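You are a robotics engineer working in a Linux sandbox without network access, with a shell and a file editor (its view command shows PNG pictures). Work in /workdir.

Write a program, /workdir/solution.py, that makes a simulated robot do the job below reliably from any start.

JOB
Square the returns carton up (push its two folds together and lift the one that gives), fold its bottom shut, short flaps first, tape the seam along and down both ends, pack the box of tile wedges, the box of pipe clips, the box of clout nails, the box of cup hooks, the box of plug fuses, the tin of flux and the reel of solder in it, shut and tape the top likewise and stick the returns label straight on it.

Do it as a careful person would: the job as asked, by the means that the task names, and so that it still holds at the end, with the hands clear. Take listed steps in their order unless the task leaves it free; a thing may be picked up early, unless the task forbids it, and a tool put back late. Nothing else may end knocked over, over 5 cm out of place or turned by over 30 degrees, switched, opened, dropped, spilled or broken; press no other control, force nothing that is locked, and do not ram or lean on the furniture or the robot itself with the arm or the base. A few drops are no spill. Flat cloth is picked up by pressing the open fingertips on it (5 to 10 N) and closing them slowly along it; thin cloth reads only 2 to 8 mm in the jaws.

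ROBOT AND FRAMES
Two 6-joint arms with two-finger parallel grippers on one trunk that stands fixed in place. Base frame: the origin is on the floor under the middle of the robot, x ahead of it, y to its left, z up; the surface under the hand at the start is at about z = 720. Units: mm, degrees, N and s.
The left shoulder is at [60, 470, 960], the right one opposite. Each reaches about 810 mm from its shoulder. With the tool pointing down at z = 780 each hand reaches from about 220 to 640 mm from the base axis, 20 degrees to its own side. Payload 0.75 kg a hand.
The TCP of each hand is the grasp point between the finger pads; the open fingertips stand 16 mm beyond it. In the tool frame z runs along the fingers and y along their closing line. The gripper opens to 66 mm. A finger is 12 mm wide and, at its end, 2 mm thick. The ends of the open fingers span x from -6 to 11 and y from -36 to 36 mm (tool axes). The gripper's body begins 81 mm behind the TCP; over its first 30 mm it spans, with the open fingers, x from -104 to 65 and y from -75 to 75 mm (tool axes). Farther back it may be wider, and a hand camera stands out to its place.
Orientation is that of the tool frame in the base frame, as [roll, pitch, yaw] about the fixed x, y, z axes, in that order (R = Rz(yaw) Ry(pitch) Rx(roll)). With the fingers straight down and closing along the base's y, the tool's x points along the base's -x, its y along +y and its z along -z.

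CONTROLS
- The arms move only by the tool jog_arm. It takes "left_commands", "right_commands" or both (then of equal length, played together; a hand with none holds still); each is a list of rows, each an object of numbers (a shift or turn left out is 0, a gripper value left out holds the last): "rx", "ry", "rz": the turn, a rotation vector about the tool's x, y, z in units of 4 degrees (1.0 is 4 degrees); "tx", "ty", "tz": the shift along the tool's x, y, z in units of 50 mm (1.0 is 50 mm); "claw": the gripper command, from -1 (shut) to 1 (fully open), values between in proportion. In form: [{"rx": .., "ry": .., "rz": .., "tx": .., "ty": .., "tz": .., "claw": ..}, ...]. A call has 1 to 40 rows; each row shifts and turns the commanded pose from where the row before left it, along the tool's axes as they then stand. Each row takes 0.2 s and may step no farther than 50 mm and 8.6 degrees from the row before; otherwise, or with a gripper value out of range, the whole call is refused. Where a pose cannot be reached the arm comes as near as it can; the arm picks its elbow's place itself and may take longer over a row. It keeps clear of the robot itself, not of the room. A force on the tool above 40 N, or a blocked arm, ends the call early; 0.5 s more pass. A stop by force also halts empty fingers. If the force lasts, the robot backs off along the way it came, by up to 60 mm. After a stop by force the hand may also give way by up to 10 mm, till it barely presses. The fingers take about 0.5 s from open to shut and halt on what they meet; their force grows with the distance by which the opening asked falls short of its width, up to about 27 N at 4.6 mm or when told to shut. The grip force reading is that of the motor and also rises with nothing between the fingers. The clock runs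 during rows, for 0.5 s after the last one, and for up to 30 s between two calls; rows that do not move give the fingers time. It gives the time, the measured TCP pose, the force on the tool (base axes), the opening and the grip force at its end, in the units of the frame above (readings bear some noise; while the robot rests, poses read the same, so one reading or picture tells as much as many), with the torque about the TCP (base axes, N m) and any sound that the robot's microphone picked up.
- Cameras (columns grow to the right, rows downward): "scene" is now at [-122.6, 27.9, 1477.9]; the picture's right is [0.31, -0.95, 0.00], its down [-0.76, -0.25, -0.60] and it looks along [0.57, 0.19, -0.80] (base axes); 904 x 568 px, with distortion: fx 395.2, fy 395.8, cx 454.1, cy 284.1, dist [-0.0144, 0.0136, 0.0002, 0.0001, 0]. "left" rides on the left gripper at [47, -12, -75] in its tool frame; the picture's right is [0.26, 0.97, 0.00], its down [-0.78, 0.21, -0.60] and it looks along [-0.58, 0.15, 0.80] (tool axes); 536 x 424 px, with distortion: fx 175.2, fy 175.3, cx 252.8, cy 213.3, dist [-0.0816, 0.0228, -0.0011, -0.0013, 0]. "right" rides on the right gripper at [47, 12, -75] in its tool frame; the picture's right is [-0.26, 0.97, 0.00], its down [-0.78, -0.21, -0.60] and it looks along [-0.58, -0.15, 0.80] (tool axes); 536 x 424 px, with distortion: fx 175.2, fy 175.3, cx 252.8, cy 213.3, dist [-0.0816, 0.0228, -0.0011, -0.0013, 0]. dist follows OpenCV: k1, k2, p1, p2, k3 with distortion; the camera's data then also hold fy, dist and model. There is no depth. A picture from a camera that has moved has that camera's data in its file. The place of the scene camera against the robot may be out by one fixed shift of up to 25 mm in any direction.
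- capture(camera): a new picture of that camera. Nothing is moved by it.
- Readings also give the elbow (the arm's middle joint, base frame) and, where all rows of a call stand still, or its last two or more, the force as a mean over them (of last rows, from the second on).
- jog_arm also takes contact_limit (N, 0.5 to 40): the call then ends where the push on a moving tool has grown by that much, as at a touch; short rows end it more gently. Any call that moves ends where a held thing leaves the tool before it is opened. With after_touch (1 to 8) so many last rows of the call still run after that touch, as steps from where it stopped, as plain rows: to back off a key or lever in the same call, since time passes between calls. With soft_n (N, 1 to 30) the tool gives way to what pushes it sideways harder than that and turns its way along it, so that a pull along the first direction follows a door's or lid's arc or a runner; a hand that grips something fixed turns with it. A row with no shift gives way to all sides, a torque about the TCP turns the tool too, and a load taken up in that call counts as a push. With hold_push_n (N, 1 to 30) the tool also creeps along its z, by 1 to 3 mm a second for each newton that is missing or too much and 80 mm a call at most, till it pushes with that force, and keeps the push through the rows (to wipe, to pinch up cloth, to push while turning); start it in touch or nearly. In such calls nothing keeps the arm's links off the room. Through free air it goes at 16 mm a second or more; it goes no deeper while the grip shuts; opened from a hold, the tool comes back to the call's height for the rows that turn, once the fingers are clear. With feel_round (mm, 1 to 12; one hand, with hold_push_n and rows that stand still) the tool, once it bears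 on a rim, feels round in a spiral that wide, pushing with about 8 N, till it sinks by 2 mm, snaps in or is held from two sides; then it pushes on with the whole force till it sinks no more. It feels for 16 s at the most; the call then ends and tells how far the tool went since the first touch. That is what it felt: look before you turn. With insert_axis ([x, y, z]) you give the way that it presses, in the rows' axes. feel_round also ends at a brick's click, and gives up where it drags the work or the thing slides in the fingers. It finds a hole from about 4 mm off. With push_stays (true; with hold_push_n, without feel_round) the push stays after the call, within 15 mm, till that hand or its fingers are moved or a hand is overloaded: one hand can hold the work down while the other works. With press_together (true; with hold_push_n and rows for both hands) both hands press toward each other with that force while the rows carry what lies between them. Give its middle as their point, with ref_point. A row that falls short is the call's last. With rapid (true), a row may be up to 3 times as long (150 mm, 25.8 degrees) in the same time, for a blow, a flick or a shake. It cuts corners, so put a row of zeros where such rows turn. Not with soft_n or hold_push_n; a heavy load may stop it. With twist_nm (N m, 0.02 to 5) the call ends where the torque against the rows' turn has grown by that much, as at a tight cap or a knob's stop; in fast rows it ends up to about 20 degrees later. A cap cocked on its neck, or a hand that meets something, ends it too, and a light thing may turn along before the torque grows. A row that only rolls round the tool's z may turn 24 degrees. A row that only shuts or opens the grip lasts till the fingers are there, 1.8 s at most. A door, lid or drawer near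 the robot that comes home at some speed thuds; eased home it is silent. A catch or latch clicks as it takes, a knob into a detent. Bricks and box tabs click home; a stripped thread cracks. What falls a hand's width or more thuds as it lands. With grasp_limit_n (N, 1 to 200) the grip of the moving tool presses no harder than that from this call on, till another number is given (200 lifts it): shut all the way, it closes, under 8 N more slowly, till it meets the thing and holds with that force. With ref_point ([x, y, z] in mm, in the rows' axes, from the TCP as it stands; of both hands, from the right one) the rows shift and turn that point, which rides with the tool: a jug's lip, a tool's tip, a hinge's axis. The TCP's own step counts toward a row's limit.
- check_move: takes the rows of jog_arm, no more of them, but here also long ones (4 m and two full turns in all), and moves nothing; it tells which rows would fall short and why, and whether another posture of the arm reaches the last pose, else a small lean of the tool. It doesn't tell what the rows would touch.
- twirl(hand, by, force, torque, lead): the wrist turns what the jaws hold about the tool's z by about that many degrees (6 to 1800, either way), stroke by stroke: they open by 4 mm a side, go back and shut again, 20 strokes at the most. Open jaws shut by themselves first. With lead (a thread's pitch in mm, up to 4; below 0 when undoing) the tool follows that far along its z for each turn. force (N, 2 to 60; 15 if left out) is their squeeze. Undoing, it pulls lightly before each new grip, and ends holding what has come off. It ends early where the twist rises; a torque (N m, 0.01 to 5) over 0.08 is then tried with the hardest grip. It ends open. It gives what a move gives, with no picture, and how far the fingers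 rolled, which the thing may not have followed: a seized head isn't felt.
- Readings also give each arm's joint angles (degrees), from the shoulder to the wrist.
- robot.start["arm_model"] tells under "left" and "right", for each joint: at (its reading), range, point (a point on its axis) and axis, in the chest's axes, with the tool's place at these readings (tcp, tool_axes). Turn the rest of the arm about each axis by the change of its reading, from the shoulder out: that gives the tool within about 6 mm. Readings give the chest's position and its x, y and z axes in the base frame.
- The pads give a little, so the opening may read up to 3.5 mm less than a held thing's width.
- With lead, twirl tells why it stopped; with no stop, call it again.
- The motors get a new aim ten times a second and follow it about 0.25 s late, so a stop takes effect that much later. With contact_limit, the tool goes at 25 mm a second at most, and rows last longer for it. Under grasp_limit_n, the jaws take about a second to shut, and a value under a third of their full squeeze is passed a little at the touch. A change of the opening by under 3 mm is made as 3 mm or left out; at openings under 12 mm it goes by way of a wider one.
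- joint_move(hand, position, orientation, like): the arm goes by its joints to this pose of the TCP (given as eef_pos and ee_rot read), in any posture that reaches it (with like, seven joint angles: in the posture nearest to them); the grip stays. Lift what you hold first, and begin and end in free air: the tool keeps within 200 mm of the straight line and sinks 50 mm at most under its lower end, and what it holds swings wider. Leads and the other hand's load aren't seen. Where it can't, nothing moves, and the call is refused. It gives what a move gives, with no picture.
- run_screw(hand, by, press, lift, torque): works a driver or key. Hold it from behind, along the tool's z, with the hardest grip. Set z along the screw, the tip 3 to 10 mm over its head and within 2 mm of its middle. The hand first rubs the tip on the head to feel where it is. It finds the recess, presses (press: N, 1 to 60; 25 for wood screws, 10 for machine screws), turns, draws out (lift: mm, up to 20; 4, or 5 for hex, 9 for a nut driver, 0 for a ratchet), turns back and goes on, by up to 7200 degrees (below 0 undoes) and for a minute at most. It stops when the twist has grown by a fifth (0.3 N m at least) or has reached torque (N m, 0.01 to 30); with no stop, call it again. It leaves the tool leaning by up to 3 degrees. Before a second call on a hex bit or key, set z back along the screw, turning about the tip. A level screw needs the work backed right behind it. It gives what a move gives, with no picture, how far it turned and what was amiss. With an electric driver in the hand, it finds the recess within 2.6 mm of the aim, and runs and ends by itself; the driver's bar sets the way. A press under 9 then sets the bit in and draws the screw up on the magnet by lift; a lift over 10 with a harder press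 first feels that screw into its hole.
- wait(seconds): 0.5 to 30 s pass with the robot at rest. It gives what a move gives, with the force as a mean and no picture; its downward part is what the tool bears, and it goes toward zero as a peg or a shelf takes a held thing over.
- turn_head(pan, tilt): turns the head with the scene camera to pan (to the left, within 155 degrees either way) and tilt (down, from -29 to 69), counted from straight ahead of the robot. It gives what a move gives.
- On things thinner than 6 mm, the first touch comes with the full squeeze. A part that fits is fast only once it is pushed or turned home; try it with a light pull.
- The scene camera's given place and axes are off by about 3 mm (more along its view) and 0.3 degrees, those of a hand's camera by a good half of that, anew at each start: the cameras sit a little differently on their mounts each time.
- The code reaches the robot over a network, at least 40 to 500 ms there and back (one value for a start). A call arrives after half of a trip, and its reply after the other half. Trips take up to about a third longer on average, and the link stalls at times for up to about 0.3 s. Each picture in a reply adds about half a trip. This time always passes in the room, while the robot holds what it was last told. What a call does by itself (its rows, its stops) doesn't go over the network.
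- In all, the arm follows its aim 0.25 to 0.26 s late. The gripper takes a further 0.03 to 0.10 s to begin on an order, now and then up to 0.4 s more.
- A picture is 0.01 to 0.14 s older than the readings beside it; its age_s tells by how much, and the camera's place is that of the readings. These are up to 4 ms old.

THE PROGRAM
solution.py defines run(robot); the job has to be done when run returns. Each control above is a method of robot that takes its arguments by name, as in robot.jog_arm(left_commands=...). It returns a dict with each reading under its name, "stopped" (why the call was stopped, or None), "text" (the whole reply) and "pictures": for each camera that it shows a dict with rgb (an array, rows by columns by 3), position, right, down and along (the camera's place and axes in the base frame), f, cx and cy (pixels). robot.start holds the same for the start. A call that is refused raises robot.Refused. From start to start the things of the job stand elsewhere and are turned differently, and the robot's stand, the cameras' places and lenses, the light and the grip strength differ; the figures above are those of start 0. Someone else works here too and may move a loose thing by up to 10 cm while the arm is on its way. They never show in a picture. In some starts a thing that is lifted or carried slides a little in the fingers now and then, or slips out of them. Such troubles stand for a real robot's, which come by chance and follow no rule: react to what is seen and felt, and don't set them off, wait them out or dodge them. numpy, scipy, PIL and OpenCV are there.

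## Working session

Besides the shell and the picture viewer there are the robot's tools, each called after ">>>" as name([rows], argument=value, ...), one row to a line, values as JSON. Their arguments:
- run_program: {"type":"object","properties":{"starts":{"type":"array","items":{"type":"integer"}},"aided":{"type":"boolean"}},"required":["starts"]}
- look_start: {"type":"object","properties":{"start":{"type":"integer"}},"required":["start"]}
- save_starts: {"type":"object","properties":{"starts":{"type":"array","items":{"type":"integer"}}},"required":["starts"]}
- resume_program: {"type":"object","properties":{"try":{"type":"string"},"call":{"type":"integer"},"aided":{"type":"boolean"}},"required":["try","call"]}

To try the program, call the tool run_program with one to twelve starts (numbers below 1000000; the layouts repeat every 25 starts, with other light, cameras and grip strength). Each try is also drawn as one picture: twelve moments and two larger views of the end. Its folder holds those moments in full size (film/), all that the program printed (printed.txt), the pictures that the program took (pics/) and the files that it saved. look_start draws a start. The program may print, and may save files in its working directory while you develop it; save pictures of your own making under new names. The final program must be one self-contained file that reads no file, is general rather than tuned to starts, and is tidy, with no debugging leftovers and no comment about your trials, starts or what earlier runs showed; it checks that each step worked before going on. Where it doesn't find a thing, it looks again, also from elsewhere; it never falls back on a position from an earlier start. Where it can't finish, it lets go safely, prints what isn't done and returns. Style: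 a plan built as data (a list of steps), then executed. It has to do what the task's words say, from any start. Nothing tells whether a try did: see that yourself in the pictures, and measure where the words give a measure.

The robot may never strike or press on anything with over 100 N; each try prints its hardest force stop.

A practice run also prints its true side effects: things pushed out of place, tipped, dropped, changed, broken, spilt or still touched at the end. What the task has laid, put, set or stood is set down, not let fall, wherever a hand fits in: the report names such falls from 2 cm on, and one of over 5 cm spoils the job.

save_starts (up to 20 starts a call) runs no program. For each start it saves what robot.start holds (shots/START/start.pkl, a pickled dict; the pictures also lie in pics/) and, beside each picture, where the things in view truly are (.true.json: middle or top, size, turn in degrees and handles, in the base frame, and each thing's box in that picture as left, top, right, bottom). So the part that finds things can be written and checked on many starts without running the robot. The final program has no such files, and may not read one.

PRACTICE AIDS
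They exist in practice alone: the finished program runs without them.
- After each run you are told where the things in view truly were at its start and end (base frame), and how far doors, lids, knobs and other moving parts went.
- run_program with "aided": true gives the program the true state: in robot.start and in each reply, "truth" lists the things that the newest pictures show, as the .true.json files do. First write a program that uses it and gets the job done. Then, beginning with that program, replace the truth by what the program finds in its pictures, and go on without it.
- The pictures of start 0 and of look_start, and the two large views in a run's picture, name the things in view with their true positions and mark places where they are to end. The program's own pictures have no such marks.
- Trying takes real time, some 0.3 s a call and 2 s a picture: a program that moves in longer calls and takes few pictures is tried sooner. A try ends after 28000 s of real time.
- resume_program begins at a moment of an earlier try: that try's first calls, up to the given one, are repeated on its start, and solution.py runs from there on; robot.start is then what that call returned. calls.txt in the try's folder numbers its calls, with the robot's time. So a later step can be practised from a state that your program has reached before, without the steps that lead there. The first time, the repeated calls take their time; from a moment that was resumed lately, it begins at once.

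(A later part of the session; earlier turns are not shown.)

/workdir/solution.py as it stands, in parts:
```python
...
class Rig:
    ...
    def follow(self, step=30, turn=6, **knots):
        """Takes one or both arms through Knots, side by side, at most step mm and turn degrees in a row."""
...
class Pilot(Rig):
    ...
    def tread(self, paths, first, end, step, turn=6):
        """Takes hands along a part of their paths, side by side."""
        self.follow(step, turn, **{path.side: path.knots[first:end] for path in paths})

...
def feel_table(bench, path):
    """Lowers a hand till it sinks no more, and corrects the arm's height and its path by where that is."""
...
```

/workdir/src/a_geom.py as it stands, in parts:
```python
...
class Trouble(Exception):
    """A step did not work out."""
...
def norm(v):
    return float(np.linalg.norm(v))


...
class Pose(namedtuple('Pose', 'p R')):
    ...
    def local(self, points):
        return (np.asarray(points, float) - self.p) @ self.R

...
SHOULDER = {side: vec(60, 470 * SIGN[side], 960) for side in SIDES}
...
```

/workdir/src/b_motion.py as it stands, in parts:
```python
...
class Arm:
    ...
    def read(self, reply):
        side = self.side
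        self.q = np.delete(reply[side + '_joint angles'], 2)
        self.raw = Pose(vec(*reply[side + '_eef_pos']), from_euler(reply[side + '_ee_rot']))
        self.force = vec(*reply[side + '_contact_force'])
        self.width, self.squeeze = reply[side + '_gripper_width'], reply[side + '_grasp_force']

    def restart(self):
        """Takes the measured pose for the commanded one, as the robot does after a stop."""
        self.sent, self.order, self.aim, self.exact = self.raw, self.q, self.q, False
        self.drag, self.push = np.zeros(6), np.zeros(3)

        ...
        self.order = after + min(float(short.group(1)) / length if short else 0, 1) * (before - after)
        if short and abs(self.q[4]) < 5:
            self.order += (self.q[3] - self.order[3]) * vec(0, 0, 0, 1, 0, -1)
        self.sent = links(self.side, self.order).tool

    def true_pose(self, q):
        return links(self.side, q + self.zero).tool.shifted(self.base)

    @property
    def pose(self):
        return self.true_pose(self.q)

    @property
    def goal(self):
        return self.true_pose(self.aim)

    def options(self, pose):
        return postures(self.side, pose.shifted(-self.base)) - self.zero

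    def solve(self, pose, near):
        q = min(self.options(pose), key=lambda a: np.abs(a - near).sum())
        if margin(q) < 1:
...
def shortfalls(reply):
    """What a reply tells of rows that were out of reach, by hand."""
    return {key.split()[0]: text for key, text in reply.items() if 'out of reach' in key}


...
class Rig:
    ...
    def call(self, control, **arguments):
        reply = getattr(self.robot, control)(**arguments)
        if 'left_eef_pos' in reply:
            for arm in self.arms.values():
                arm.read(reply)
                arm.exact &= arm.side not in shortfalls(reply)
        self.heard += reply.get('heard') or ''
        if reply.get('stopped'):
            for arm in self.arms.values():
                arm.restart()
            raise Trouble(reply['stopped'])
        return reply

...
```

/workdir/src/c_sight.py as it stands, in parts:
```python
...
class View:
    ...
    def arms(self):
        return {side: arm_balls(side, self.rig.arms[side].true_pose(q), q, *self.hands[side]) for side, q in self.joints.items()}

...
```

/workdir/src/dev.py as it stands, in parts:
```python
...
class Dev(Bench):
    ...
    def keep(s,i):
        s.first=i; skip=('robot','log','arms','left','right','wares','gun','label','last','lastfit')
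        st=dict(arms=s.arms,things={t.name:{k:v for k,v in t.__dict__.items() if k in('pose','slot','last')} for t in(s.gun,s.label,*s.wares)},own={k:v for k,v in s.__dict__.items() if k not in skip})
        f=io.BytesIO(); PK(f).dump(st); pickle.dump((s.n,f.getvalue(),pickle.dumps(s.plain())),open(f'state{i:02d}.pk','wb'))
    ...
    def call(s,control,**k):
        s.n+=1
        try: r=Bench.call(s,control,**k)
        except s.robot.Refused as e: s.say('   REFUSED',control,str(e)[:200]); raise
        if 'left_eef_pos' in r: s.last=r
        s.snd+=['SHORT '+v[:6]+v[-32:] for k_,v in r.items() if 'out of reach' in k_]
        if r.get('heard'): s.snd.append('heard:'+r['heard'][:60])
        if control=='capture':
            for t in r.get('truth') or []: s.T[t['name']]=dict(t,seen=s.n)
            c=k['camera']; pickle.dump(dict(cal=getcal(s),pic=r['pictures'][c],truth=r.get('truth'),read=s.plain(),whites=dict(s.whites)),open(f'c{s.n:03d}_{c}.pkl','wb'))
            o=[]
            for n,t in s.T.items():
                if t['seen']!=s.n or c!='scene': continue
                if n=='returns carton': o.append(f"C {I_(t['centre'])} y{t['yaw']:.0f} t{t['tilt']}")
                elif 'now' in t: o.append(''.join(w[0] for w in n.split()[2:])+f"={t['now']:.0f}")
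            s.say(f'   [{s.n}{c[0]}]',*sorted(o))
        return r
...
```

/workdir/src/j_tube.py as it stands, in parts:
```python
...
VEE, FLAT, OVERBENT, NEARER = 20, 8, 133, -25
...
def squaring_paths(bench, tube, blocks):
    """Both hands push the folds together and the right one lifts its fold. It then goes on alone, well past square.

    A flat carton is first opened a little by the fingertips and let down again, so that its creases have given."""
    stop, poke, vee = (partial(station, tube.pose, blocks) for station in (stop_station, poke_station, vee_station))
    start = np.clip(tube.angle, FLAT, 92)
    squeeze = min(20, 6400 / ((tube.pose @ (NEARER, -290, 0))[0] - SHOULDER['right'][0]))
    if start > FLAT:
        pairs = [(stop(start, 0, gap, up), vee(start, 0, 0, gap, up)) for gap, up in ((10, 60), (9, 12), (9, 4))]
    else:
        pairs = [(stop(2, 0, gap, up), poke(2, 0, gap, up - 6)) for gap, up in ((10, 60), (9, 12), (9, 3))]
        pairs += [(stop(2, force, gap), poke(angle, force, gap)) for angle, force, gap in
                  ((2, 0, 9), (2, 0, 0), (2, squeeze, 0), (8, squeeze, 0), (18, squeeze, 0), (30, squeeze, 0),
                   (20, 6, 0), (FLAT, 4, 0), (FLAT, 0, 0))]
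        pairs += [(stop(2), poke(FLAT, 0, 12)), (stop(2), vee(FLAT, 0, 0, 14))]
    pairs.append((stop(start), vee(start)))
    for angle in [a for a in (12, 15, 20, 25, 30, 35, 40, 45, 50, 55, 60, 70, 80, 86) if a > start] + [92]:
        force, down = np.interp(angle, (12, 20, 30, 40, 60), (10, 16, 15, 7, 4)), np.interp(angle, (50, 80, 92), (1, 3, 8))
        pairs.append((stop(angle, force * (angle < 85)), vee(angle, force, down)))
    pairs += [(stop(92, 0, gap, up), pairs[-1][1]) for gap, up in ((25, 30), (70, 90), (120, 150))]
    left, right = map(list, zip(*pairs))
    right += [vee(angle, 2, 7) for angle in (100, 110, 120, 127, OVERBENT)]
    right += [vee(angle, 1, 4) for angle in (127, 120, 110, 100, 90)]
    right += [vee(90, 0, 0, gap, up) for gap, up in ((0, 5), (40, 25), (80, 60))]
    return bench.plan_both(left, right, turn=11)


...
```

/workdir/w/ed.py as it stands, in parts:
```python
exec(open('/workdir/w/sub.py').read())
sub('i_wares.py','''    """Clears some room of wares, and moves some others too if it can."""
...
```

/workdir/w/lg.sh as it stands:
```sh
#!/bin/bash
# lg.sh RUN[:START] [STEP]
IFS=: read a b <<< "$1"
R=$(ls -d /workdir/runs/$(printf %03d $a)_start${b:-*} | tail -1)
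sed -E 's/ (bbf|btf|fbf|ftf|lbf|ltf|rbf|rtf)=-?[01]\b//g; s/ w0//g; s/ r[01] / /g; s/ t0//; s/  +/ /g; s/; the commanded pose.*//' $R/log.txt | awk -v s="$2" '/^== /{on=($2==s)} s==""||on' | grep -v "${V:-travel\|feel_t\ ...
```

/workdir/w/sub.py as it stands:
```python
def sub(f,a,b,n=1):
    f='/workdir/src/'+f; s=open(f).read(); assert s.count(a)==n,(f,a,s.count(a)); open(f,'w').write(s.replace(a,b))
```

```bash
cd /workdir; for s in 166 116 141; do echo "--- $s"; V=zzz W=150 w/lg.sh 108:$s 3 | grep -E "tube|felt|crack|square|!!" | head -34; done
```

```text
--- 166
== 3 square the carton up n=92 t=255 cpu=48
 tube 490,-12,-13 0
99 square L 493,126,738 e 0,-2,0 F -4,2,2 R 404,-276,749 e -1,-1,-2 F 1,1,2 w66
 felt left [ 0.9 0.6 -1.6]
 felt right [-0.9 -0.6 -5.1]
105 crack L 495,121,736 e 4,2,1 F 0,20,12 R 406,-260,757 e -1,6,3 F -8,-17,1 w66
106 crack L 495,122,736 e 4,3,1 F 0,0,0 R 410,-238,835 e -2,7,2 F -1,0,-3 w66
107 crack L 512,147,735 e 20,28,0 r3 F -2,-7,8 R 407,-302,752 e 1,-29,-6 r3 F -1,0,2 w66
108 square L 537,191,767 e 43,63,4 r6 F 0,0,2 R 444,-120,882 e 4,-22,-22 r4 F -4,-3,0 w66
109 square L 548,304,923 e 30,59,10 r6 F 0,0,-3
!! square the carton up: the right hand has lost the fold
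 tube 493,-10,-14 0
125 square L 498,129,738 e -1,-2,0 F -4,2,3 R 406,-272,750 e 0,-2,-1 F 0,-1,2 w66
 felt left [ 0.9 0.6 -1.4]
 felt right [-0.9 -0.6 -4.5]
132 crack L 499,125,736 e 2,2,1 F -1,22,6 R 409,-256,758 e 0,5,4 F -6,-19,3 w66
133 crack L 499,126,736 e 3,3,0 F 0,0,0 R 413,-234,836 e -1,6,3 F 0,0,-4 w66
134 crack L 518,156,735 e 22,33,0 r3 F -8,-3,7 R 411,-298,753 e 4,-29,-6 r3 F -3,-1,1 w66
135 square L 539,197,766 e 40,65,3 r6 F 0,0,1 R 448,-116,882 e 6,-24,-23 r3 F -4,-3,-1 w66
136 square L 552,311,922 e 27,62,9 r6 F 1,0,-2
!! square the carton up: the right hand has lost the fold
 tube 493,-9,-13 0
152 square L 503,134,738 e 1,-1,0 F -5,2,2 R 409,-267,751 e 1,-1,0 F 1,0,3 w66
 felt left [ 0.9 0.6 -2. ]
 felt right [-0.9 -0.6 -5. ]
159 crack L 502,128,735 e 2,1,0 F 0,20,7 R 408,-252,757 e -2,5,2 F -7,-18,3 w66
160 crack L 503,129,735 e 3,2,0 F 0,1,0 R 412,-230,836 e -4,6,2 F -1,-1,-3 w66
161 crack L 538,184,734 e 38,57,-1 r5 F -2,1,7 R 410,-292,752 e 1,-28,-6 r3 F -1,-1,1 w66
162 square L 543,198,767 e 41,63,4 r6 F -2,0,1 R 447,-112,881 e 2,-23,-23 r3 F -4,-3,1 w66
163 square L 556,313,922 e 27,61,9 r6 F 0,-1,-3
!! square the carton up: the right hand has lost the fold
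 tube 497,-5,-14 0
179 square L 506,137,738 e 0,-2,0 F -4,3,2 R 410,-264,750 e 0,-2,-1 F 1,0,1 w66
 felt left [ 0.9 0.6 -1.9]
--- 116
== 3 square the carton up n=83 t=248 cpu=49
 tube 490,-14,-12 0
90 square L 494,126,739 e 1,-1,1 F -5,2,2 R 407,-274,752 e 1,1,1 F 1,0,2 w66
 felt left [1. 1.3 0.5]
 felt right [-1. -1.2 -4.6]
98 crack L 495,121,736 e 3,3,1 F -1,22,6 R 408,-261,757 e 0,5,3 F -6,-18,1 w66
99 crack L 494,122,736 e 0,0,0 F -4,2,1 R 409,-261,758 e 0,0,0 F 2,-1,0 w66
!! square the carton up: stopped in row 1 (left hand): the arm was blocked (hand on something outside)
 tube 493,-9,-13 0
111 square L 499,130,739 e 3,-2,1 F -1,1,2 R 407,-270,751 e 0,1,-1 F -1,0,2 w66
 felt left [1. 1.3 0.2]
 felt right [-1. -1.2 -4.5]
118 crack L 499,126,735 e 4,3,0 F -1,20,10 R 408,-256,756 e -1,6,2 F -6,-17,1 w66
119 crack L 499,127,735 e 4,4,0 F 0,0,0 R 410,-235,833 e -4,6,0 F 0,0,-3 w66
120 crack L 520,158,735 e 26,35,0 r4 F -3,-5,8 R 410,-298,752 e 2,-29,-7 r3 F -1,-1,1 w66
121 square L 537,194,766 e 40,63,3 r6 F -1,0,1 R 447,-116,882 e 5,-22,-22 r3 F -4,-4,0 w66
122 square L 550,311,919 e 27,63,5 r6 F 1,0,-3
!! square the carton up: the right hand has lost the fold
 tube 495,-5,-13 0
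138 square L 502,136,738 e 2,-1,0 F -4,3,2 R 409,-265,752 e 0,0,1 F 0,0,1 w66
 felt left [1. 1.3 0.7]
 felt right [-1. -1.2 -4.9]
146 crack L 503,131,736 e 4,3,1 F -1,21,8 R 409,-250,757 e -2,6,3 F -7,-18,2 w66
147 crack L 503,132,736 e 5,4,1 F -1,0,1 R 412,-228,834 e -4,7,1 F 0,1,-3 w66
148 crack L 524,166,735 e 26,37,0 r4 F -5,-5,9 R 410,-291,753 e 1,-28,-5 r3 F -2,-1,3 w66
149 square L 542,201,768 e 42,64,5 r6 F 1,0,2 R 447,-109,883 e 3,-22,-22 r3 F -3,-3,0 w66
150 square L 554,318,918 e 26,64,5 r6 F 0,-1,-3
!! square the carton up: the right hand has lost the fold
 tube 498,3,-14 0
166 square L 506,142,737 e 0,0,-1 F -4,3,2 R 410,-260,752 e 0,-1,1 F -1,-1,3 w66
 felt left [ 1. 1.3 -0. ]
 felt right [-1. -1.2 -4.6]
173 crack L 505,136,735 e 0,0,0 F -3,2,1 R 408,-245,756 e 0,0,0 F 2,-1,-1 w66
!! square the carton up: stopped in row 10 (left hand): the arm was blocked (hand on something outside)
--- 141
== 3 square the carton up n=92 t=258 cpu=48
 tube 489,-15,-13 0
99 square L 493,127,738 e 0,-1,0 F -4,3,3 R 406,-276,752 e 0,-1,0 F 1,1,2 w66
 felt left [0.9 2.2 0.3]
 felt right [-1. -2.1 -4.4]
106 crack L 496,121,736 e 5,2,1 F 1,21,6 R 408,-262,758 e 0,5,3 F -7,-18,2 w66
107 crack L 496,122,736 e 5,3,1 F 0,0,0 R 409,-240,833 e -4,5,0 F -1,0,-3 w66
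108 crack L 513,150,735 e 22,31,0 r3 F -5,-6,8 R 409,-302,753 e 3,-28,-5 r3 F -2,-1,2 w66
109 square L 535,189,767 e 42,62,4 r6 F 0,0,1 R 446,-122,883 e 6,-24,-21 r4 F -3,-3,0 w66
110 square L 547,306,918 e 29,62,5 r6 F 0,0,-2
!! square the carton up: the right hand has lost the fold
 tube 491,-11,-13 0
126 square L 498,130,739 e 2,-1,1 F -4,2,2 R 407,-271,751 e -1,0,0 F 0,0,2 w66
 felt left [ 0.9 2.2 -0.4]
 felt right [-1. -2.1 -4.5]
133 crack L 499,126,735 e 4,3,0 F 3,18,6 R 407,-256,758 e -2,6,3 F -7,-16,1 w66
134 crack L 499,125,735 e 5,2,0 F 3,20,8 R 415,-235,840 e 1,5,7 F -5,-14,3 w66
135 crack L 499,125,734 e 4,2,-1 F -1,1,10 R 408,-270,759 e 0,-1,0 F -1,0,2 w66
136 square L 498,136,760 e 2,4,-3 F 1,0,0 R 442,-94,902 e -1,-1,-2 F -4,-5,9 w66
137 square L 522,248,913 e 0,-1,0 F 0,0,-2
138 square R 457,-4,853 e -5,0,-5 F -6,-7,8 w66
140 square R 421,-173,963 e -3,3,-1 F 4,4,-1 w66
 tube 489,-15,-12 93
```

```bash
cd /workdir; ls runs/108_start166 | grep -v pkl; grep -n -E "^ *10[5-7]\b" runs/108_start166/calls.txt | cut -c1-600; grep -n -E "^ *(99|173)\b" runs/108_start116/calls.txt | cut -c1-600; sed -n '/^105/,/^109/p' runs/108_start166/log.txt
```

```text
calls.txt
film
film.png
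log.txt
pics
printed.txt
solution.py
state00.pk
state01.pk
state02.pk
state03.pk
state04.pk
105:105 279.3 s jog_arm
106:106 284.9 s jog_arm
107:107 288.9 s jog_arm
99:99 277.6 s jog_arm
173:173 517.6 s jog_arm
105 crack L 495,121,736 e 4,2,1 r0 F 0,20,12 w0 R 406,-260,757 e -1,6,3 r1 F -8,-17,1 w66
106 crack L 495,122,736 e 4,3,1 r0 F 0,0,0 w0 R 410,-238,835 e -2,7,2 r1 F -1,0,-3 w66
107 crack L 512,147,735 e 20,28,0 r3 F -2,-7,8 w0 R 407,-302,752 e 1,-29,-6 r3 F -1,0,2 w66
108 square L 537,191,767 e 43,63,4 r6 F 0,0,2 w0 R 444,-120,882 e 4,-22,-22 r4 F -4,-3,0 w66
109 square L 548,304,923 e 30,59,10 r6 F 0,0,-3 w0
```

```bash
cd /workdir; cat w/b.sh; python3 - <<'EOF'
exec(open('/workdir/w/sub.py').read())
sub('dev.py', """        if r.get('heard'):""", """        s.texts=getattr(s,'texts',None) or open('texts.txt','w'); print(s.n,control,{k_:v for k_,v in r.items() if isinstance(v,str) or k_=='stopped'},file=s.texts,flush=True)
        if r.get('heard'):""")
sub('dev.py', "skip=('robot','log',", "skip=('robot','log','texts',")
EOF
w/b.sh 3 1 108_start166 3
```

```text
#!/bin/bash
# b.sh LAST ONCE [RUNDIR STEP] : build a dev solution.py (stop after step LAST; ONCE=max tries or 0; resume at STEP)
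cd /workdir
python3 - "$@" <<'Q'
import sys,pickle,base64,glob,os
a=b=''
if len(sys.argv)>3:
    d=sorted(glob.glob(f'runs/{sys.argv[3]}*'))[-1]; n,a,b=pickle.load(open(f'{d}/state{int(sys.argv[4]):02d}.pk','rb')); a,b=(base64.b64encode(x).decode() for x in(a,b)); print('resume',d[5:],'call',n)
src=''.join(open(f).read() for f in sorted(glob.glob('src/[a-z]_*.py')))+f'\nLAST,ONCE={sys.argv[1]},{sys.argv[2]}\nRESUME={a!r}\nRESUME0={b!r}\n'+open('src/dev.py').read()+(open(os.environ['EXP']).read() if os.environ.get('EXP') else '')
compile(src,'solution.py','exec'); open('solution.py','w').write(src)
Q
python3 - <<'Q'
import os,pickle,runpy
os.chdir('/workdir/w/dry'); G=runpy.run_path('/workdir/solution.py')
class R: start=pickle.load(open('/workdir/shots/7/start.pkl','rb'))
G['Dev'](R)
Q
resume 108_start166 call 92
```

>>> resume_program(try="108_start166", call=92, aided=true)

```text
start 166: the program ran to its end; ended at 332 s after 27 calls; force stops 0; side effects: none; picture: runs/109_start166/film.png
truly, at the start (base frame, mm): box of tile wedges middle [465.0, 189.0, 738.0], turned 95.0 degrees; returns carton inside top [440.0, -3.0, 808.0], turned -103.0 degrees; box of pipe clips middle [465.0, 291.0, 737.0], turned 89.0 degrees; box of clout nails middle [584.0, 360.0, 736.0], turned -86.0 degrees; box of cup hooks middle [390.0, 379.0, 734.0], turned -78.0 degrees; box of plug fuses middle [668.0, 128.0, 731.0], turned 16.0 degrees; tin of flux middle [565.0, 212.0, 737.0], turned 64.0 degrees; reel of solder middle [665.0, 318.0, 734.0], turned 141.0 degrees; returns label middle [688.0, -267.0, 795.0], turned -99.0 degrees; returns carton back bottom flap middle [355.0, -158.0, 732.0], turned to 0.0 degrees (shut 90.0, open 0.0);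 returns carton front bottom flap middle [392.0, 8.0, 722.0], turned to 0.0 degrees (shut 90.0, open 0.0); returns carton right bottom flap middle [351.0, -193.0, 725.0], turned to -0.0 degrees (shut 90.0, open 0.0); returns carton left bottom flap middle [403.0, 41.0, 729.0], turned to 0.0 degrees (shut 90.0, open 0.0); returns carton back wall middle [447.0, -179.0, 732.0], turned to 178.0 degrees (shut 90.0, open 0.0); returns carton left wall middle [491.0, 22.0, 729.0], turned to 2.0 degrees (shut 90.0, open 0.0); returns carton back top flap middle [538.0, -199.0, 732.0], turned to 0.0 degrees (shut 90.0, open 0.0)
truly, at the end (base frame, mm): returns carton middle [481.0, -17.0, 722.0], turned -103.0 degrees; box of tile wedges middle [485.0, 385.0, 738.0], turned 169.0 degrees; box of pipe clips middle [465.0, 291.0, 737.0], turned 89.0 degrees; box of clout nails middle [584.0, 360.0, 736.0], turned -86.0 degrees; box of cup hooks middle [390.0, 379.0, 734.0], turned -78.0 degrees; box of plug fuses middle [631.0, 273.0, 731.0], turned 5.0 degrees; tin of flux middle [565.0, 212.0, 737.0], turned 64.0 degrees; reel of solder middle [665.0, 320.0, 734.0], turned 140.0 degrees; returns label middle [688.0, -267.0, 795.0], turned -99.0 degrees; returns carton left bottom flap middle [422.0, 127.0, 808.0], turned to 0.0 degrees (shut 90.0, open 0.0); returns carton left wall middle [510.0, 106.0, 808.0], turned to 93.1 degrees (shut 90.0, open 0.0); returns carton left top flap middle [597.0, 86.0, 808.0], turned to 0.0 degrees (shut 90.0, open 0.0); returns carton back bottom flap middle [392.0, 14.0, 895.0], turned to 0.0 degrees (shut 90.0, open 0.0); returns carton back wall middle [483.0, -8.0, 895.0], turned to 86.9 degrees (shut 90.0, open 0.0); returns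 carton front bottom flap middle [389.0, 5.0, 722.0], turned to 0.4 degrees (shut 90.0, open 0.0); returns carton back top flap middle [574.0, -29.0, 895.0], turned to 0.0 degrees (shut 90.0, open 0.0)
truly, parts that move: returns carton back bottom flap turns from 90 (shut) to 0 (open) degrees: 0 at the start, 0 to 0 on the way, 0 at the end; returns carton front bottom flap turns from 90 (shut) to 0 (open) degrees: 0 at the start, 0 to 0.4 on the way, 0.4 at the end; returns carton right bottom flap turns from 90 (shut) to 0 (open) degrees: -0 at the start, -0 to -0 on the way, -0 at the end; returns carton left bottom flap turns from 90 (shut) to 0 (open) degrees: 0 at the start, 0 to 0 on the way, 0 at the end; returns carton back wall turns from 90 (shut) to 0 (open) degrees: 178 at the start, 45 to 178 on the way, 86.9 at the end; returns carton left wall turns from 90 (shut) to 0 (open) degrees: 2 at the start, 2 to 135 on the way, 93.1 at the end; returns carton back top flap turns from 90 (shut) to 0 (open) degrees: 0 at the start, 0 to 0 on the way, 0 at the end; returns carton left top flap turns from 90 (shut) to 0 (open) degrees: 0 at the start, 0 to 0 on the way, 0 at the end
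done
```

```bash
cd /workdir; cat > x/a.py <<'EOF'
def crack(bench, paths):
    for path in paths: feel_table(bench, path)
    bench.tread(paths, 2, 6, 4)
    for k in range(1,7):
        bench.follow(4, **{p.side:[p.knots[5]._replace(push=p.knots[5].push*(1+0.04*k))] for p in paths})
        if abs(bench.left.force[1])<5: break
    print(bench.last['text'][:900]); print({k:v for k,v in bench.last.items() if k not in('text','pictures','truth') and not k.startswith(('left_','right_'))})
    raise SystemExit
EOF
EXP=x/a.py w/b.sh 3 1 108_start166 3; sed -i 's/raise SystemExit/raise KeyError/' solution.py
```

```text
resume 108_start166 call 92
```

>>> resume_program(try="108_start166", call=92, aided=true)

```text
start 166: the program ran to its end; ended at 280 s after 14 calls; force stops 0; side effects: returns is still touched; returns back is still touched; picture: runs/110_start166/film.png
truly, at the start (base frame, mm): box of tile wedges middle [465.0, 189.0, 738.0], turned 95.0 degrees; returns carton inside top [440.0, -3.0, 808.0], turned -103.0 degrees; box of pipe clips middle [465.0, 291.0, 737.0], turned 89.0 degrees; box of clout nails middle [584.0, 360.0, 736.0], turned -86.0 degrees; box of cup hooks middle [390.0, 379.0, 734.0], turned -78.0 degrees; box of plug fuses middle [668.0, 128.0, 731.0], turned 16.0 degrees; tin of flux middle [565.0, 212.0, 737.0], turned 64.0 degrees; reel of solder middle [665.0, 318.0, 734.0], turned 141.0 degrees; returns label middle [688.0, -267.0, 795.0], turned -99.0 degrees; returns carton back bottom flap middle [355.0, -158.0, 732.0], turned to 0.0 degrees (shut 90.0, open 0.0); returns carton front bottom flap middle [392.0, 8.0, 722.0], turned to 0.0 degrees (shut 90.0, open 0.0); returns carton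 right bottom flap middle [351.0, -193.0, 725.0], turned to -0.0 degrees (shut 90.0, open 0.0); returns carton left bottom flap middle [403.0, 41.0, 729.0], turned to 0.0 degrees (shut 90.0, open 0.0); returns carton back wall middle [447.0, -179.0, 732.0], turned to 178.0 degrees (shut 90.0, open 0.0); returns carton left wall middle [491.0, 22.0, 729.0], turned to 2.0 degrees (shut 90.0, open 0.0); returns carton back top flap middle [538.0, -199.0, 732.0], turned to 0.0 degrees (shut 90.0, open 0.0)
truly, at the end (base frame, mm): returns carton middle [488.0, -9.0, 722.0], turned -103.0 degrees; box of tile wedges middle [485.0, 385.0, 738.0], turned 169.0 degrees; returns carton inside top [444.0, 1.0, 808.0], turned -103.0 degrees; box of pipe clips middle [465.0, 291.0, 737.0], turned 89.0 degrees; box of clout nails middle [584.0, 360.0, 736.0], turned -86.0 degrees; box of cup hooks middle [390.0, 379.0, 734.0], turned -78.0 degrees; box of plug fuses middle [631.0, 273.0, 731.0], turned 5.0 degrees; tin of flux middle [565.0, 212.0, 737.0], turned 64.0 degrees; reel of solder middle [665.0, 320.0, 734.0], turned 140.0 degrees; returns label middle [688.0, -267.0, 795.0], turned -99.0 degrees; returns carton right bottom flap middle [354.0, -188.0, 725.0], turned to -0.0 degrees (shut 90.0, open 0.0); returns carton left wall middle [496.0, 25.0, 729.0], turned to 2.2 degrees (shut 90.0, open 0.0); returns carton back wall middle [449.0, -175.0, 732.0], turned to 177.8 degrees (shut 90.0, open 0.0); returns carton left bottom flap middle [408.0, 46.0, 729.0], turned to 0.0 degrees (shut 90.0, open 0.0); returns carton back bottom flap middle [358.0, -153.0, 732.0], turned to 0.0 degrees (shut 90.0, open 0.0); returns carton front bottom flap middle [397.0, 12.0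, 722.0], turned to 0.0 degrees (shut 90.0, open 0.0)
truly, parts that move: returns carton back bottom flap turns from 90 (shut) to 0 (open) degrees: 0 at the start, 0 to 0 on the way, 0 at the end; returns carton front bottom flap turns from 90 (shut) to 0 (open) degrees: 0 at the start, 0 to 0 on the way, 0 at the end; returns carton right bottom flap turns from 90 (shut) to 0 (open) degrees: -0 at the start, -0 to -0 on the way, -0 at the end; returns carton left bottom flap turns from 90 (shut) to 0 (open) degrees: 0 at the start, 0 to 0 on the way, 0 at the end; returns carton back wall turns from 90 (shut) to 0 (open) degrees: 178 at the start, 177.8 to 178 on the way, 177.8 at the end; returns carton left wall turns from 90 (shut) to 0 (open) degrees: 2 at the start, 2 to 2.2 on the way, 2.2 at the end; returns carton back top flap turns from 90 (shut) to 0 (open) degrees: 0 at the start, 0 to 0 on the way, 0 at the end; returns carton right wall turns from 90 (shut) to 0 (open) degrees: 2 at the start, 2 to 2.2 on the way, 2.2 at the end
t: 280.3
left_eef_pos: [487.4, 117.9, 730.4]
left_ee_rot: [-154.6, 0.5, 165.3]
left_contact_force: [-0.4, -0.1, 1.2]
left_torque: [0.09, 0.03, -0.08]
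left_gripper_width: 0.0
left_grasp_force: 25.6
left_joint angles: [31.0, 54.5, 0.0, 71.2, 31.9, 51.0, -3.6]
left_elbow: [299.0, 326.9, 1086.0]
right_eef_pos: [406.4, -264.2, 758.3]
right_ee_rot: [158.9, -1.9, 167.6]
right_contact_force: [2.1, 0.2, 0.1]
right_torque: [0.04, 0.09, 0.09]
right_gripper_width: 66.1
right_grasp_force: 0.1
right_joint angles: [21.8, 28.7, 0.0, 117.6, 40.6, 29.0, -0.6]
right_elbow: [242.1, -397.0, 1193.9]
left joints allow a turn about the tool's z of: [170.0, -180.0]
right joints allow a turn about the tool's z of: [170.0, -170.0]
chest position: [-0.0, -0.1, 960.1]
chest axes: [[1.0, 0.0, 0.0], [0.0, 1.0, 0.0], [0.0, 0.0, 1.0]]
head pan, tilt: [-5.0, 52.0]
{'stopped': None, 't': 280.3, "left joints allow a turn about the tool's z of": [170.0, -180.0], "right joints allow a turn about the tool's z of": [170.0, -170.0], 'chest position': [-0.0, -0.1, 960.1], 'chest axes': [[1.0, 0.0, 0.0], [0.0, 1.0, 0.0], [0.0, 0.0, 1.0]], 'head pan, tilt': [-5.0, 52.0]}
CRASH    step.act(bench)
    ~~~~~~~~^^^^^^^
  File "solution.py", line 2030, in square
    crack(bench, paths)
    ~~~~~^^^^^^^^^^^^^^
  File "solution.py", line 2996, in crack
    raise KeyError
KeyError
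```

```bash
cd /workdir; cat > /tmp/e4.py <<'EOF'
exec(open('/workdir/w/sub.py').read())
sub('b_motion.py', """        if reply.get('stopped'):
            for arm in self.arms.values():
                arm.restart()
            raise Trouble(reply['stopped'])
""", """        if reply.get('stopped') or not shortfalls(reply) and any(arm.abandoned for arm in self.arms.values()):
            for arm in self.arms.values():
                arm.restart()
            raise Trouble(reply.get('stopped') or 'an arm was blocked after its last row')
""")
sub('b_motion.py', """    def options(self, pose):""", """    @property
    def abandoned(self):
        \"\"\"Whether the robot has dropped the commanded pose unannounced: the arm stands far off it with no force.\"\"\"
        return abs(self.q[0] - self.order[0]) > 5 and norm(self.force) < 6

    def options(self, pose):""")
sub('j_tube.py', """    squeeze = min(20, 6400 / ((tube.pose @ (NEARER, -290, 0))[0] - SHOULDER['right'][0]))
""", """    left_lever = NEARER - tube.pose.local(SHOULDER['left'])[0]
    right_lever = (tube.pose @ (NEARER, -290, 0) - SHOULDER['right'])[0]
    squeeze = min(20, 8300 / left_lever, 6400 / right_lever)
""")
EOF
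python3 /tmp/e4.py; python3 w/t84.py 107 6,17 161 174; grep -n -E "cover|!!|^== (6|17|7|18)" runs/107_start161/log.txt runs/107_start174/log.txt runs/107_start152/log.txt runs/107_start164/log.txt | cut -c1-190
```

```text
(180, 1200, 3)
runs/107_start161/log.txt:183:== 6 tape the bottom n=143 t=476 cpu=61
runs/107_start161/log.txt:227:   cover 1.00
runs/107_start161/log.txt:231:   cover 1.00
runs/107_start161/log.txt:232:   cover 1.00
runs/107_start161/log.txt:233:== 7 turn the carton over n=191 t=624 cpu=64
runs/107_start161/log.txt:420:== 17 tape the top n=340 t=1110 cpu=79
runs/107_start161/log.txt:470:   cover 1.00
runs/107_start161/log.txt:474:   cover 0.43
runs/107_start161/log.txt:475:!! tape the top: the tape does not run down the near end
runs/107_start161/log.txt:517:   cover 1.00
runs/107_start161/log.txt:521:   cover 1.00
runs/107_start161/log.txt:522:   cover 1.00
runs/107_start161/log.txt:523:== 18 stick the label on n=441 t=1407 cpu=84
runs/107_start161/log.txt:569:!! done
runs/107_start174/log.txt:254:== 6 tape the bottom n=208 t=688 cpu=73
runs/107_start174/log.txt:304:   cover 1.00
runs/107_start174/log.txt:308:   cover 0.00
runs/107_start174/log.txt:309:!! tape the bottom: the tape does not run down the near end
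runs/107_start174/log.txt:363:   cover 1.00
runs/107_start174/log.txt:367:   cover 0.00
runs/107_start174/log.txt:368:!! tape the bottom: the tape does not run down the near end
runs/107_start174/log.txt:410:   cover 1.00
runs/107_start174/log.txt:414:   cover 1.00
runs/107_start174/log.txt:415:   cover 1.00
runs/107_start174/log.txt:416:== 7 turn the carton over n=370 t=1184 cpu=85
runs/107_start174/log.txt:603:== 17 tape the top n=520 t=1692 cpu=99
runs/107_start174/log.txt:650:   cover 1.00
runs/107_start174/log.txt:654:   cover 0.64
runs/107_start174/log.txt:655:!! tape the top: the tape does not run down the near end
runs/107_start174/log.txt:703:   cover 1.00
runs/107_start174/log.txt:707:   cover 1.00
runs/107_start174/log.txt:708:   cover 1.00
runs/107_start174/log.txt:709:== 18 stick the label on n=624 t=2008 cpu=107
runs/107_start174/log.txt:755:!! done
runs/107_start152/log.txt:192:== 6 tape the bottom n=156 t=506 cpu=63
runs/107_start152/log.txt:211:!! tape the bottom: stopped in row 5 (right hand): the held thing left the tool; the commanded pose is now the measured one
runs/107_start152/log.txt:263:   cover 1.00
runs/107_start152/log.txt:267:   cover 1.00
runs/107_start152/log.txt:268:   cover 1.00
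runs/107_start152/log.txt:269:== 7 turn the carton over n=226 t=707 cpu=70
runs/107_start152/log.txt:324:!! pack the box of clout nails: the grip has missed the box of clout nails
runs/107_start152/log.txt:361:!! pack the box of cup hooks: stopped in row 1 (left hand): the held thing left the tool; the commanded pose is now the measured one
runs/107_start152/log.txt:491:== 17 tape the top n=403 t=1232 cpu=88
runs/107_start152/log.txt:515:!! tape the top: the tape has not come on to the top
runs/107_start152/log.txt:574:   cover 1.00
runs/107_start152/log.txt:578:   cover 1.00
runs/107_start152/log.txt:579:   cover 1.00
runs/107_start152/log.txt:580:== 18 stick the label on n=486 t=1495 cpu=93
runs/107_start152/log.txt:626:!! done
runs/107_start164/log.txt:206:== 6 tape the bottom n=162 t=516 cpu=65
runs/107_start164/log.txt:228:!! tape the bottom: an arm fell short at row 5 (row 5: joint 6 at its end (1 is at the shoulder); short by 8.0 mm and 1.0 degrees)
runs/107_start164/log.txt:290:   cover 1.00
runs/107_start164/log.txt:294:   cover 1.00
runs/107_start164/log.txt:295:   cover 1.00
runs/107_start164/log.txt:296:== 7 turn the carton over n=253 t=817 cpu=74
runs/107_start164/log.txt:422:!! pack the reel of solder: the reel of solder is not where it was
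runs/107_start164/log.txt:520:== 17 tape the top n=432 t=1362 cpu=93
runs/107_start164/log.txt:560:   cover 1.00
runs/107_start164/log.txt:564:   cover 1.00
runs/107_start164/log.txt:565:   cover 1.00
runs/107_start164/log.txt:566:== 18 stick the label on n=476 t=1504 cpu=97
runs/107_start164/log.txt:612:!! done
```

```bash
cd /workdir; cat src/l_tape.py
```

```text
# ---------------------------------------------------------------- taping

def gun_grip(lean):
    """The tool in the gun's axes. Lifted, the gun sinks till its handle bears on the hand."""
    return tips_at((60, 0, 7), rot_y(-lean) @ DOWN)


ROLLER, GUN_HOLD = vec(235.3, -33.5, GUN_LIFT), gun_grip(36)
GUN_BALLS = np.array([[u, 0, 0, 17] for u in range(-50, 80, 20)]
                     + [[133 + 29 * c, 25 + 29 * s, 0, 25] for c, s in map(cos_sin, range(0, 360, 30))]
                     + [[u, v, w, 12] for u, v in ((190, -15), (205, -15), (235, -33)) for w in (-17, 0, 17)], float)
GUN_LOAD = Load(np.column_stack([GUN_HOLD.local(GUN_BALLS[:, :3] + GUN_LIFT * Z), GUN_BALLS[:, 3]]), 4.5,
                GUN_HOLD.local((130, 10, GUN_LIFT)), GUN_HOLD.local(ROLLER), GUN_HOLD.R.T @ Z)
# The knots of the tape's way at which the roller meets the far wall, holds the flaps and meets the near wall.
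ON_FAR_WALL, HOLDING, ON_NEAR_WALL = 2, 22, 44


def roller_station(carton, blocks, x, z, slopes, like=None, push=(0, 0), facing=(0, 0), sway=(0,)):
    """The gun with its roller on the seam's line, z above the top, and its nose down by one of some slopes.

    The roller lies flat on the card, which keeps it in line, and a little askew about the way that the card faces."""
    slopes, rolls, yaws = family(slopes, sway, sway).T
    skew = from_rotvec(-5 * vec(facing[0], 0, facing[1]))
    R = skew @ np.array([rot_z(yaw) @ rot_x(roll) @ rot_y(-slope) @ frame(Y, x=-X) for slope, roll, yaw in zip(slopes, rolls, yaws)])
    cost = (np.abs(rolls) + np.abs(yaws)) / 6 + (np.abs(slopes - like) / 20 if like else 0)
    return Station(carton.pose @ Pose(vec(x, 0, carton.top + z) - R @ ROLLER, R) @ GUN_HOLD, SHUT,
                   carton.pose.R @ vec(push[0], 0, push[1]), blocks, [carton.body()], cost)


def tape_stations(carton, blocks):
    """Up the far wall, along the top, down the near wall, and there the blade tipped into the tape.

    The wrist has to pass its straight posture, which it does with the roller just off the top's far end."""
    at, steep, sloping, flat = partial(roller_station, carton, blocks), range(70, 96, 5), range(42, 83, 4), range(14, 71, 4)
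    start, end = (46, 54) if carton.top == BOTTOM_UP else (43, 48)
    way = [at(-136 - gap, -start, steep[2:], 88, (force, 0)) for gap, force in ((25, 0), (8, 0), (0, 6))]
    way += [at(-136, -down, steep[2:], 85, (6, 0)) for down in (30, 15, 5)]
    way += [at(-124 - 12 * c, 12 * s, steep, 80, (3, -2 * s), (-c * s, s)) for c, s in map(cos_sin, (0, 30, 60, 90))]
    way += [at(-114, 12, steep, 75, (1.5, -5), (0, 1))] + [at(-114, 21, sloping, 55, sway=range(-8, 9, 4))] * 7
    way += [at(x, 12, sloping, 60, (1.5, -min(9, (x + 132) / 4.5)), (0, 1)) for x in range(-114, 127, 12)]
    way += [at(x, z, flat, like, push, cos_sin(facing)) for x, z, like, push, facing in (
        (136, 12, 50, (2, -4), 90), (148, 10, 40, (3, -1), 70), (150, 5, 30, (2, -1), 45), (150, -2, 16, (2, -2), 20),
        (141, -12, 16, (0, -3), 0), (137, -16, 16, (-7, -3), 0), (137, -32, 16, (-7, -3), 0), (137, -end, 16, (-7, -3), 0),
        (137, -end, 26, (-7, -2), 0), (137, -end, 34, (-7, -2), 0))]
    for slope in (42, 50, 56, 61):
        c, s = cos_sin(slope)
        way.append(at(125 + max(12, 24.5 * s - 11 * c), -end, (slope,), None, (-5, 0), ((61 - slope) / 25, 0)))
    return way + [at(x, z, (58,)) for x, z in ((145, -end), (178, -end), (180, 40))]


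def straddle_stations(carton, blocks):
    """The open left jaws press both long flaps shut, far enough from the near end to keep the carton from tipping.

    They leave sideways, from under the right hand."""
    leans, yaws, rolls = family(range(30, 61, 10), range(-30, 1, 10), (0, 180)).T
    R = carton.pose.R @ np.array([rot_z(yaw) @ rot_y(lean) @ DOWN @ rot_z(roll) for lean, yaw, roll in zip(leans, yaws, rolls)])
    way = [(62, 0, up, force) for up, force in ((80, 0), (44, 2), (20, 14), (3, 14), (3, 0))]
    way += [(72, -15, 12, 0), (95, -50, 26, 0), (117, -80, 50, 0)]
    return [Station(tips_at(carton.pose @ (x, y, carton.top + up), R), OPEN, -force * Z, blocks, carton.walls(), np.abs(yaws) / 60)
            for x, y, up, force in way]


def steady_stations(carton, blocks):
    """The shut left fingertips hold the carton down beside the seam."""
    leans, yaws, rolls = family((30, 45, 60), range(-120, -29, 30), (0, 180)).T
    R = carton.pose.R @ np.array([rot_z(yaw) @ rot_y(lean) @ DOWN @ rot_z(roll) for lean, yaw, roll in zip(leans, yaws, rolls)])
    return [Station(tips_at(carton.pose @ (-20, -68, carton.top + up), R), SHUT, -force * Z, blocks, carton.walls(),
                    np.abs(leans - 50) / 40 + np.abs(yaws + 90) / 60) for up, force in ((65, 0), (8, 0), (3, 14))]


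def take_gun(bench):
    """Just above the handle the hand sees too little of the gun to place it, so it looks from farther off first."""
    gun, arm = bench.gun, bench.right
    gun.pose = bench.confirm(gun, bench.peek('right', gun.pose @ gun.middle, Z / 2))
    heights = (70, 50, 30, 15, 0)
    down = bench.plan('right', [swivelled(gun.pose @ gun_grip(34), up * Z, 50, bench.things(gun)) for up in heights])
    bench.reach_for(down)
    seen = bench.sight(gun, [bench.capture('right')], size=150)
    along, across, _ = gun.pose.local(seen.pose @ (60 * X)) - 60 * X
    if seen.merit < 0.3 or abs(along) > 28 or abs(across) > 9:
        raise Trouble('the tape gun is not where it was')
    bench.tread([down], 1, None, 12)
    if arm.pose.p[2] < arm.goal.p[2] + 14:
        bench.grip(right=SHUT)
    if not 16 < arm.width < 27:
        raise Trouble('the grip has missed the tape gun')
    arm.load, arm.held = GUN_LOAD, Held(gun, bench.gun_home @ GUN_HOLD, bench.gun_home, arm.width)
    gun.pose = None
    lift = [moved('right', [Knot(knot.q)], up * (RISE - Z))[0] for knot, up in zip(down.knots, heights)]
    bench.follow(12, right=lift[::-1])


def roller_miss(bench, axis):
    """How far along an axis the roller is beyond where it should be."""
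    return (bench.right.pose @ GUN_LOAD.point - bench.right.goal @ GUN_LOAD.point) @ axis


def gun_offset(view, arm):
    """How far to the side of where it should be the roller is, going by the roll in a picture of the upright gun."""
    offsets = np.arange(-50, 51)
    samples = Samples(view, arm.pose @ GUN_HOLD.inverse() @ family(offsets + GUN_LIFT, (-29,), range(115, 150, 2))[:, ::-1])
    tints = np.clip(samples.red - samples.blue, 0.5, 1.1).reshape(len(offsets), -1).mean(1)
    bands = np.convolve(tints, np.ones(49) / 49, 'same')
    if bands.max() < 0.95:
        raise Trouble('the tape gun does not sit in the hand as it should')
    return 1.3 * np.average(offsets, weights=np.maximum(bands - bands.max() + 0.04, 0))


def bear(bench, knots, axis):
    """Goes on along an axis till the roller bears there as hard as the first knot asks. Returns the knots shifted by that."""
    for _ in range(3):
        miss = roller_miss(bench, axis)
        if abs(miss) < 3:
            break
        knots = moved('right', knots, 0.8 * np.clip(miss, -8, 10) * axis)
        bench.follow(5, 3, right=knots[:1])
        if miss < 0:
            break
    return knots


def start_tape(bench, run):
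    """Lays the tape up the far wall and on to the top. Returns the rest of the way.

    The gun gives in the jaws, the more the weaker their grip, so the hand goes on till the tape is heard to take."""
    seam, across, _ = bench.carton.pose.R.T
    knots = moved('right', run.knots, -(gun_offset(bench.capture('scene'), bench.right) + roller_miss(bench, across)) * across)
    inward, shift, bench.heard = seam + 0.17 * Z, 0, ''
    bench.follow(5, 3, right=knots[1:ON_FAR_WALL + 1])
    while 'rip' not in bench.heard and shift < 110 - 2.5 * bench.right.squeeze:
        shift += 6
        bench.follow(5, 3, right=moved('right', [knots[ON_FAR_WALL]], shift * inward))
    shifts = [shift + more for more in (5, 9, 12, 12)] + [share * (shift + 12) for share in (0.9, 0.7, 0.5, 0.3, 0.15)]
    climb = [moved('right', [knot], by * inward)[0] for knot, by in zip(knots[ON_FAR_WALL:], shifts)]
    bench.follow(5, 3, right=climb + knots[ON_FAR_WALL + len(climb):HOLDING + 1])
    if 'rip' not in bench.heard or roller_miss(bench, seam) < -12:
        raise Trouble('the tape has not come on to the top')
    return knots[HOLDING:]


def roll_down(bench, knot):
    """Runs the roller down a wall to a knot. Where it sticks, it is urged on harder."""
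    for force in (0, 3, 6, 9):
        bench.follow(5, 3, right=[knot._replace(push=knot.push - force * Z)])
        if roller_miss(bench, Z) < 6:
            return


def end_tape(bench, knots):
    """Lays the tape along the top and down the near wall, and cuts it."""
    seam, wall = bench.carton.pose.R[:, 0], ON_NEAR_WALL - HOLDING
    bench.follow(6, 3, right=knots[1:wall + 1])
    knots = knots[wall:]
    for _ in range(2):
        knots = bear(bench, knots, -seam)[1:]
        roll_down(bench, knots[0])
    bench.follow(5, 3, right=knots[1:])


def tape(bench):
    carton = bench.carton
    keep_site(bench, 0 if carton.top == BOTTOM_UP else 2, bench.gun)
    blocks = bench.things(bench.gun)
    run = bench.plan('right', tape_stations(carton, blocks), turn=11, beside=[None], load=GUN_LOAD)
    first, holding, second = (bench.swept('right', run.knots[a:b], GUN_LOAD)
                              for a, b in ((0, HOLDING + 1), (HOLDING, HOLDING + 1), (HOLDING, None)))
    press = bench.plan('left', straddle_stations(carton, blocks), want=35, beside=[None, None, None, first, holding])
    steady = bench.plan('left', steady_stations(carton, blocks), beside=[second])
    folds = dict(carton.folds)
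    bench.reach_for(press)
    bench.tread([press], 1, 4, 8)
    carton.folds.update(dict.fromkeys(LONG, 90))
    try:
        take_gun(bench)
        bench.reach_for(run)
        knots = start_tape(bench, run)
    finally:
        carton.folds = folds
    bench.tread([press], 4, None, 12)
    bench.grip(left=SHUT)
    bench.approach(steady, [*blocks, carton.body()])
    bench.tread([steady], 1, None, 8)
    end_tape(bench, knots)
    bench.retreat(steady)
    bench.rest('left')
    put_back(bench, 'right')


def tape_cover(view, carton, points):
    """The share of some points on the seam's line at which the picture is more orange than to both sides of them."""
    def tint(offsets):
        samples = Samples(view, carton.pose @ (points[:, None] + np.array(offsets)[:, None] * Y + carton.top * Z))
        return np.median(samples.red - samples.blue, 1)

    return np.mean(tint(range(-12, 13, 4)) > np.maximum(tint(range(-66, -37, 4)), tint(range(38, 67, 4))) + 0.1)


def check_tape(bench):
    carton, view = bench.carton, bench.look()
    carton.folds.update(dict.fromkeys(LONG, 90))
    bench.follow_carton(view)
    if tape_cover(view, carton, family(range(-114, 115, 4), (0,), (0,))) < 0.95:
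        carton.folds.update(dict.fromkeys(LONG, SPRUNG))
        raise Trouble('the tape does not cover the seam')
    behind = bench.peek('right', carton.pose @ (-HALF_LENGTH, 0, carton.top - 30), -carton.pose.R[:, 0])
    for end, picture, x in (('near', view, HALF_LENGTH + 2), ('far', behind, -HALF_LENGTH - 2)):
        if tape_cover(picture, carton, family((x,), (0,), range(-38, -11, 2))) < 0.8:
            raise Trouble(f'the tape does not run down the {end} end')


def gun_misplaced(bench):
    """Whether the gun is seen to lie off its place, from above and from close by."""
    gun, view = bench.gun, bench.review(bench.gun)
    bench.find(gun, [view, *bench.look_at(gun.pose @ gun.middle)])
    return norm(gun.pose @ gun.middle - bench.gun_home @ gun.middle) > 28 or gun.pose.angle_to(bench.gun_home) > 16


def settle_gun(bench):
    """Sets the gun in its place once more if it has come to lie off it."""
    if gun_misplaced(bench):
        take_gun(bench)
        put_back(bench, 'right')


def check_gun(bench):
    if gun_misplaced(bench):
        raise Trouble('the tape gun is not back in its place')
```

```bash
cd /workdir; sed -n '268,309p;345,368p' runs/107_start174/log.txt | grep -vE "carton|travel|put_back|\[" | cut -c1-130; grep -n "s\]" runs/107_start174/log.txt | sed -n '1,400p' | awk -F'[][]' '$1+0>295 && $1+0<416 || $1+0>640 && $1+0<709 {printf "%s ", $2}'; echo; sed -n '452,475p' runs/107_start161/log.txt | grep -vE "carton|travel|put_back" | cut -c1-130
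```

```text
220 grip R 305,-519,739 e 1,-3,-1 r1 F -4,-1,11 w22
221 take_gun R 328,-514,809 e -1,0,-1 r1 F 0,-1,-7 w22
226 start_tape R 523,-102,1046 e -4,4,-4 r2 F 10,2,-4 w22
227 start_tape R 517,-99,1046 e -5,4,-4 r2 F 10,2,-4 w22
228 start_tape R 512,-98,1048 e -3,4,-4 r2 F 10,2,-3 w23
229 start_tape R 510,-98,1048 e 0,1,-4 r2 F 11,2,-5 w23
230 start_tape R 505,-99,1050 e 1,-1,-3 r1 F 11,2,-4 w23 heard:rip
232 start_tape R 378,-47,1088 e -5,1,-8 r1 F 2,1,1 w23 heard:rip heard:rip, rip
233 tape L 284,49,970 e 2,0,0 r0 F 2,-4,-2 w66
234 grip L 283,50,970 e 1,2,1 r0 F 1,-3,0 w0
236 tape L 425,-3,927 e 3,-1,3 r1 F 4,-4,20 w0
238 end_tape R 85,41,989 e -10,2,6 r2 F -8,3,1 w22 heard:rip, rip, rip, rip, rip
239 bear R 88,40,986 e -1,-2,3 r2 F -4,-1,2 w22
240 roll_down R 86,44,975 e -4,2,8 r4 F -8,2,4 w22
241 roll_down R 86,43,974 e -3,2,7 r4 F -7,4,5 w22
242 roll_down R 85,43,972 e -4,1,6 r3 F -8,5,7 w23
243 roll_down R 85,42,968 e -4,0,2 r2 F -8,5,7 w24
244 roll_down R 82,44,954 e -7,2,9 r5 F -7,3,5 w24
245 roll_down R 82,43,952 e -7,2,7 r5 F -9,4,5 w24
246 roll_down R 83,43,948 e -7,1,3 r5 F -6,3,7 w25
247 roll_down R 83,43,946 e -7,1,2 r5 F -8,4,7 w26
249 end_tape R 141,30,1122 e 0,-1,-1 r0 F 0,1,-6 w22 heard:rip, rip, rip
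250 tape L 424,-1,988 e 1,1,2 r0 F 0,-1,-2 w0
256 grip R 303,-520,740 e 2,-2,0 r1 F 1,-2,3 w50
   cover 1.00
261 grip R 570,-225,947 e 1,0,1 r0 F -7,-4,-2 w66
   cover 0.00
!! tape the bottom: the tape does not run down the near end
301 bear R 154,-2,965 e 25,-8,-2 r4 F -2,5,-4 w25 heard:rip
302 bear R 161,-5,969 e 25,-8,3 r4 F -2,4,-3 w24
303 bear R 167,-7,968 e 24,-7,2 r4 F -2,4,-4 w24
304 roll_down R 168,-5,954 e 24,-5,10 r7 F 0,1,5 w24 heard:rip
305 roll_down R 168,-5,951 e 24,-5,7 r7 F 1,2,5 w25
306 roll_down R 168,-6,947 e 25,-6,3 r7 F 0,3,7 w26
307 roll_down R 168,-6,947 e 25,-6,2 r7 F 0,2,8 w26
309 end_tape R 200,-8,1124 e 4,-1,-1 r1 F 0,2,-8 w22 heard:rip, rip, rip heard:rip
310 tape L 431,-8,987 e 3,1,1 r0 F 1,0,-3 w0
316 grip R 305,-521,742 e 3,-3,2 r1 F 2,-1,2 w50
   cover 1.00
323 grip R 571,-225,944 e 0,-1,-1 r0 F -5,-2,-1 w66
   cover 0.00
!! tape the bottom: the tape does not run down the near end
259s 264s 277s 280s 321s 326s 338s 341s 367s 568s 573s 585s 588s 621s 
374 roll_down R 149,80,922 e -11,6,7 r3 F -8,8,5 w22
375 roll_down R 149,80,920 e -11,5,5 r2 F -9,9,5 w23
376 bear R 150,81,922 e -4,3,7 r3 F -5,-1,2 w22
377 roll_down R 150,80,921 e -12,7,12 r7 F -8,10,3 w22
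378 roll_down R 150,80,920 e -12,7,11 r6 F -8,8,4 w23
379 roll_down R 150,80,919 e -12,7,11 r5 F -10,11,5 w23
380 roll_down R 148,80,918 e -13,7,9 r4 F -8,10,7 w23
382 end_tape R 186,76,1038 e 0,3,-1 r0 F 1,1,-7 w22
383 tape L 470,6,902 e 2,3,0 r1 F 2,-2,-3 w0
389 grip R 378,-445,740 e -1,-1,0 r0 F -1,0,-2 w50
   [392s] C 454,22,772 y-28 t90 bw=91
   cover 1.00
394 grip R 575,-196,898 e 1,2,-3 r1 F 2,2,2 w66
   [395r]
   cover 0.43
!! tape the top: the tape does not run down the near end
```

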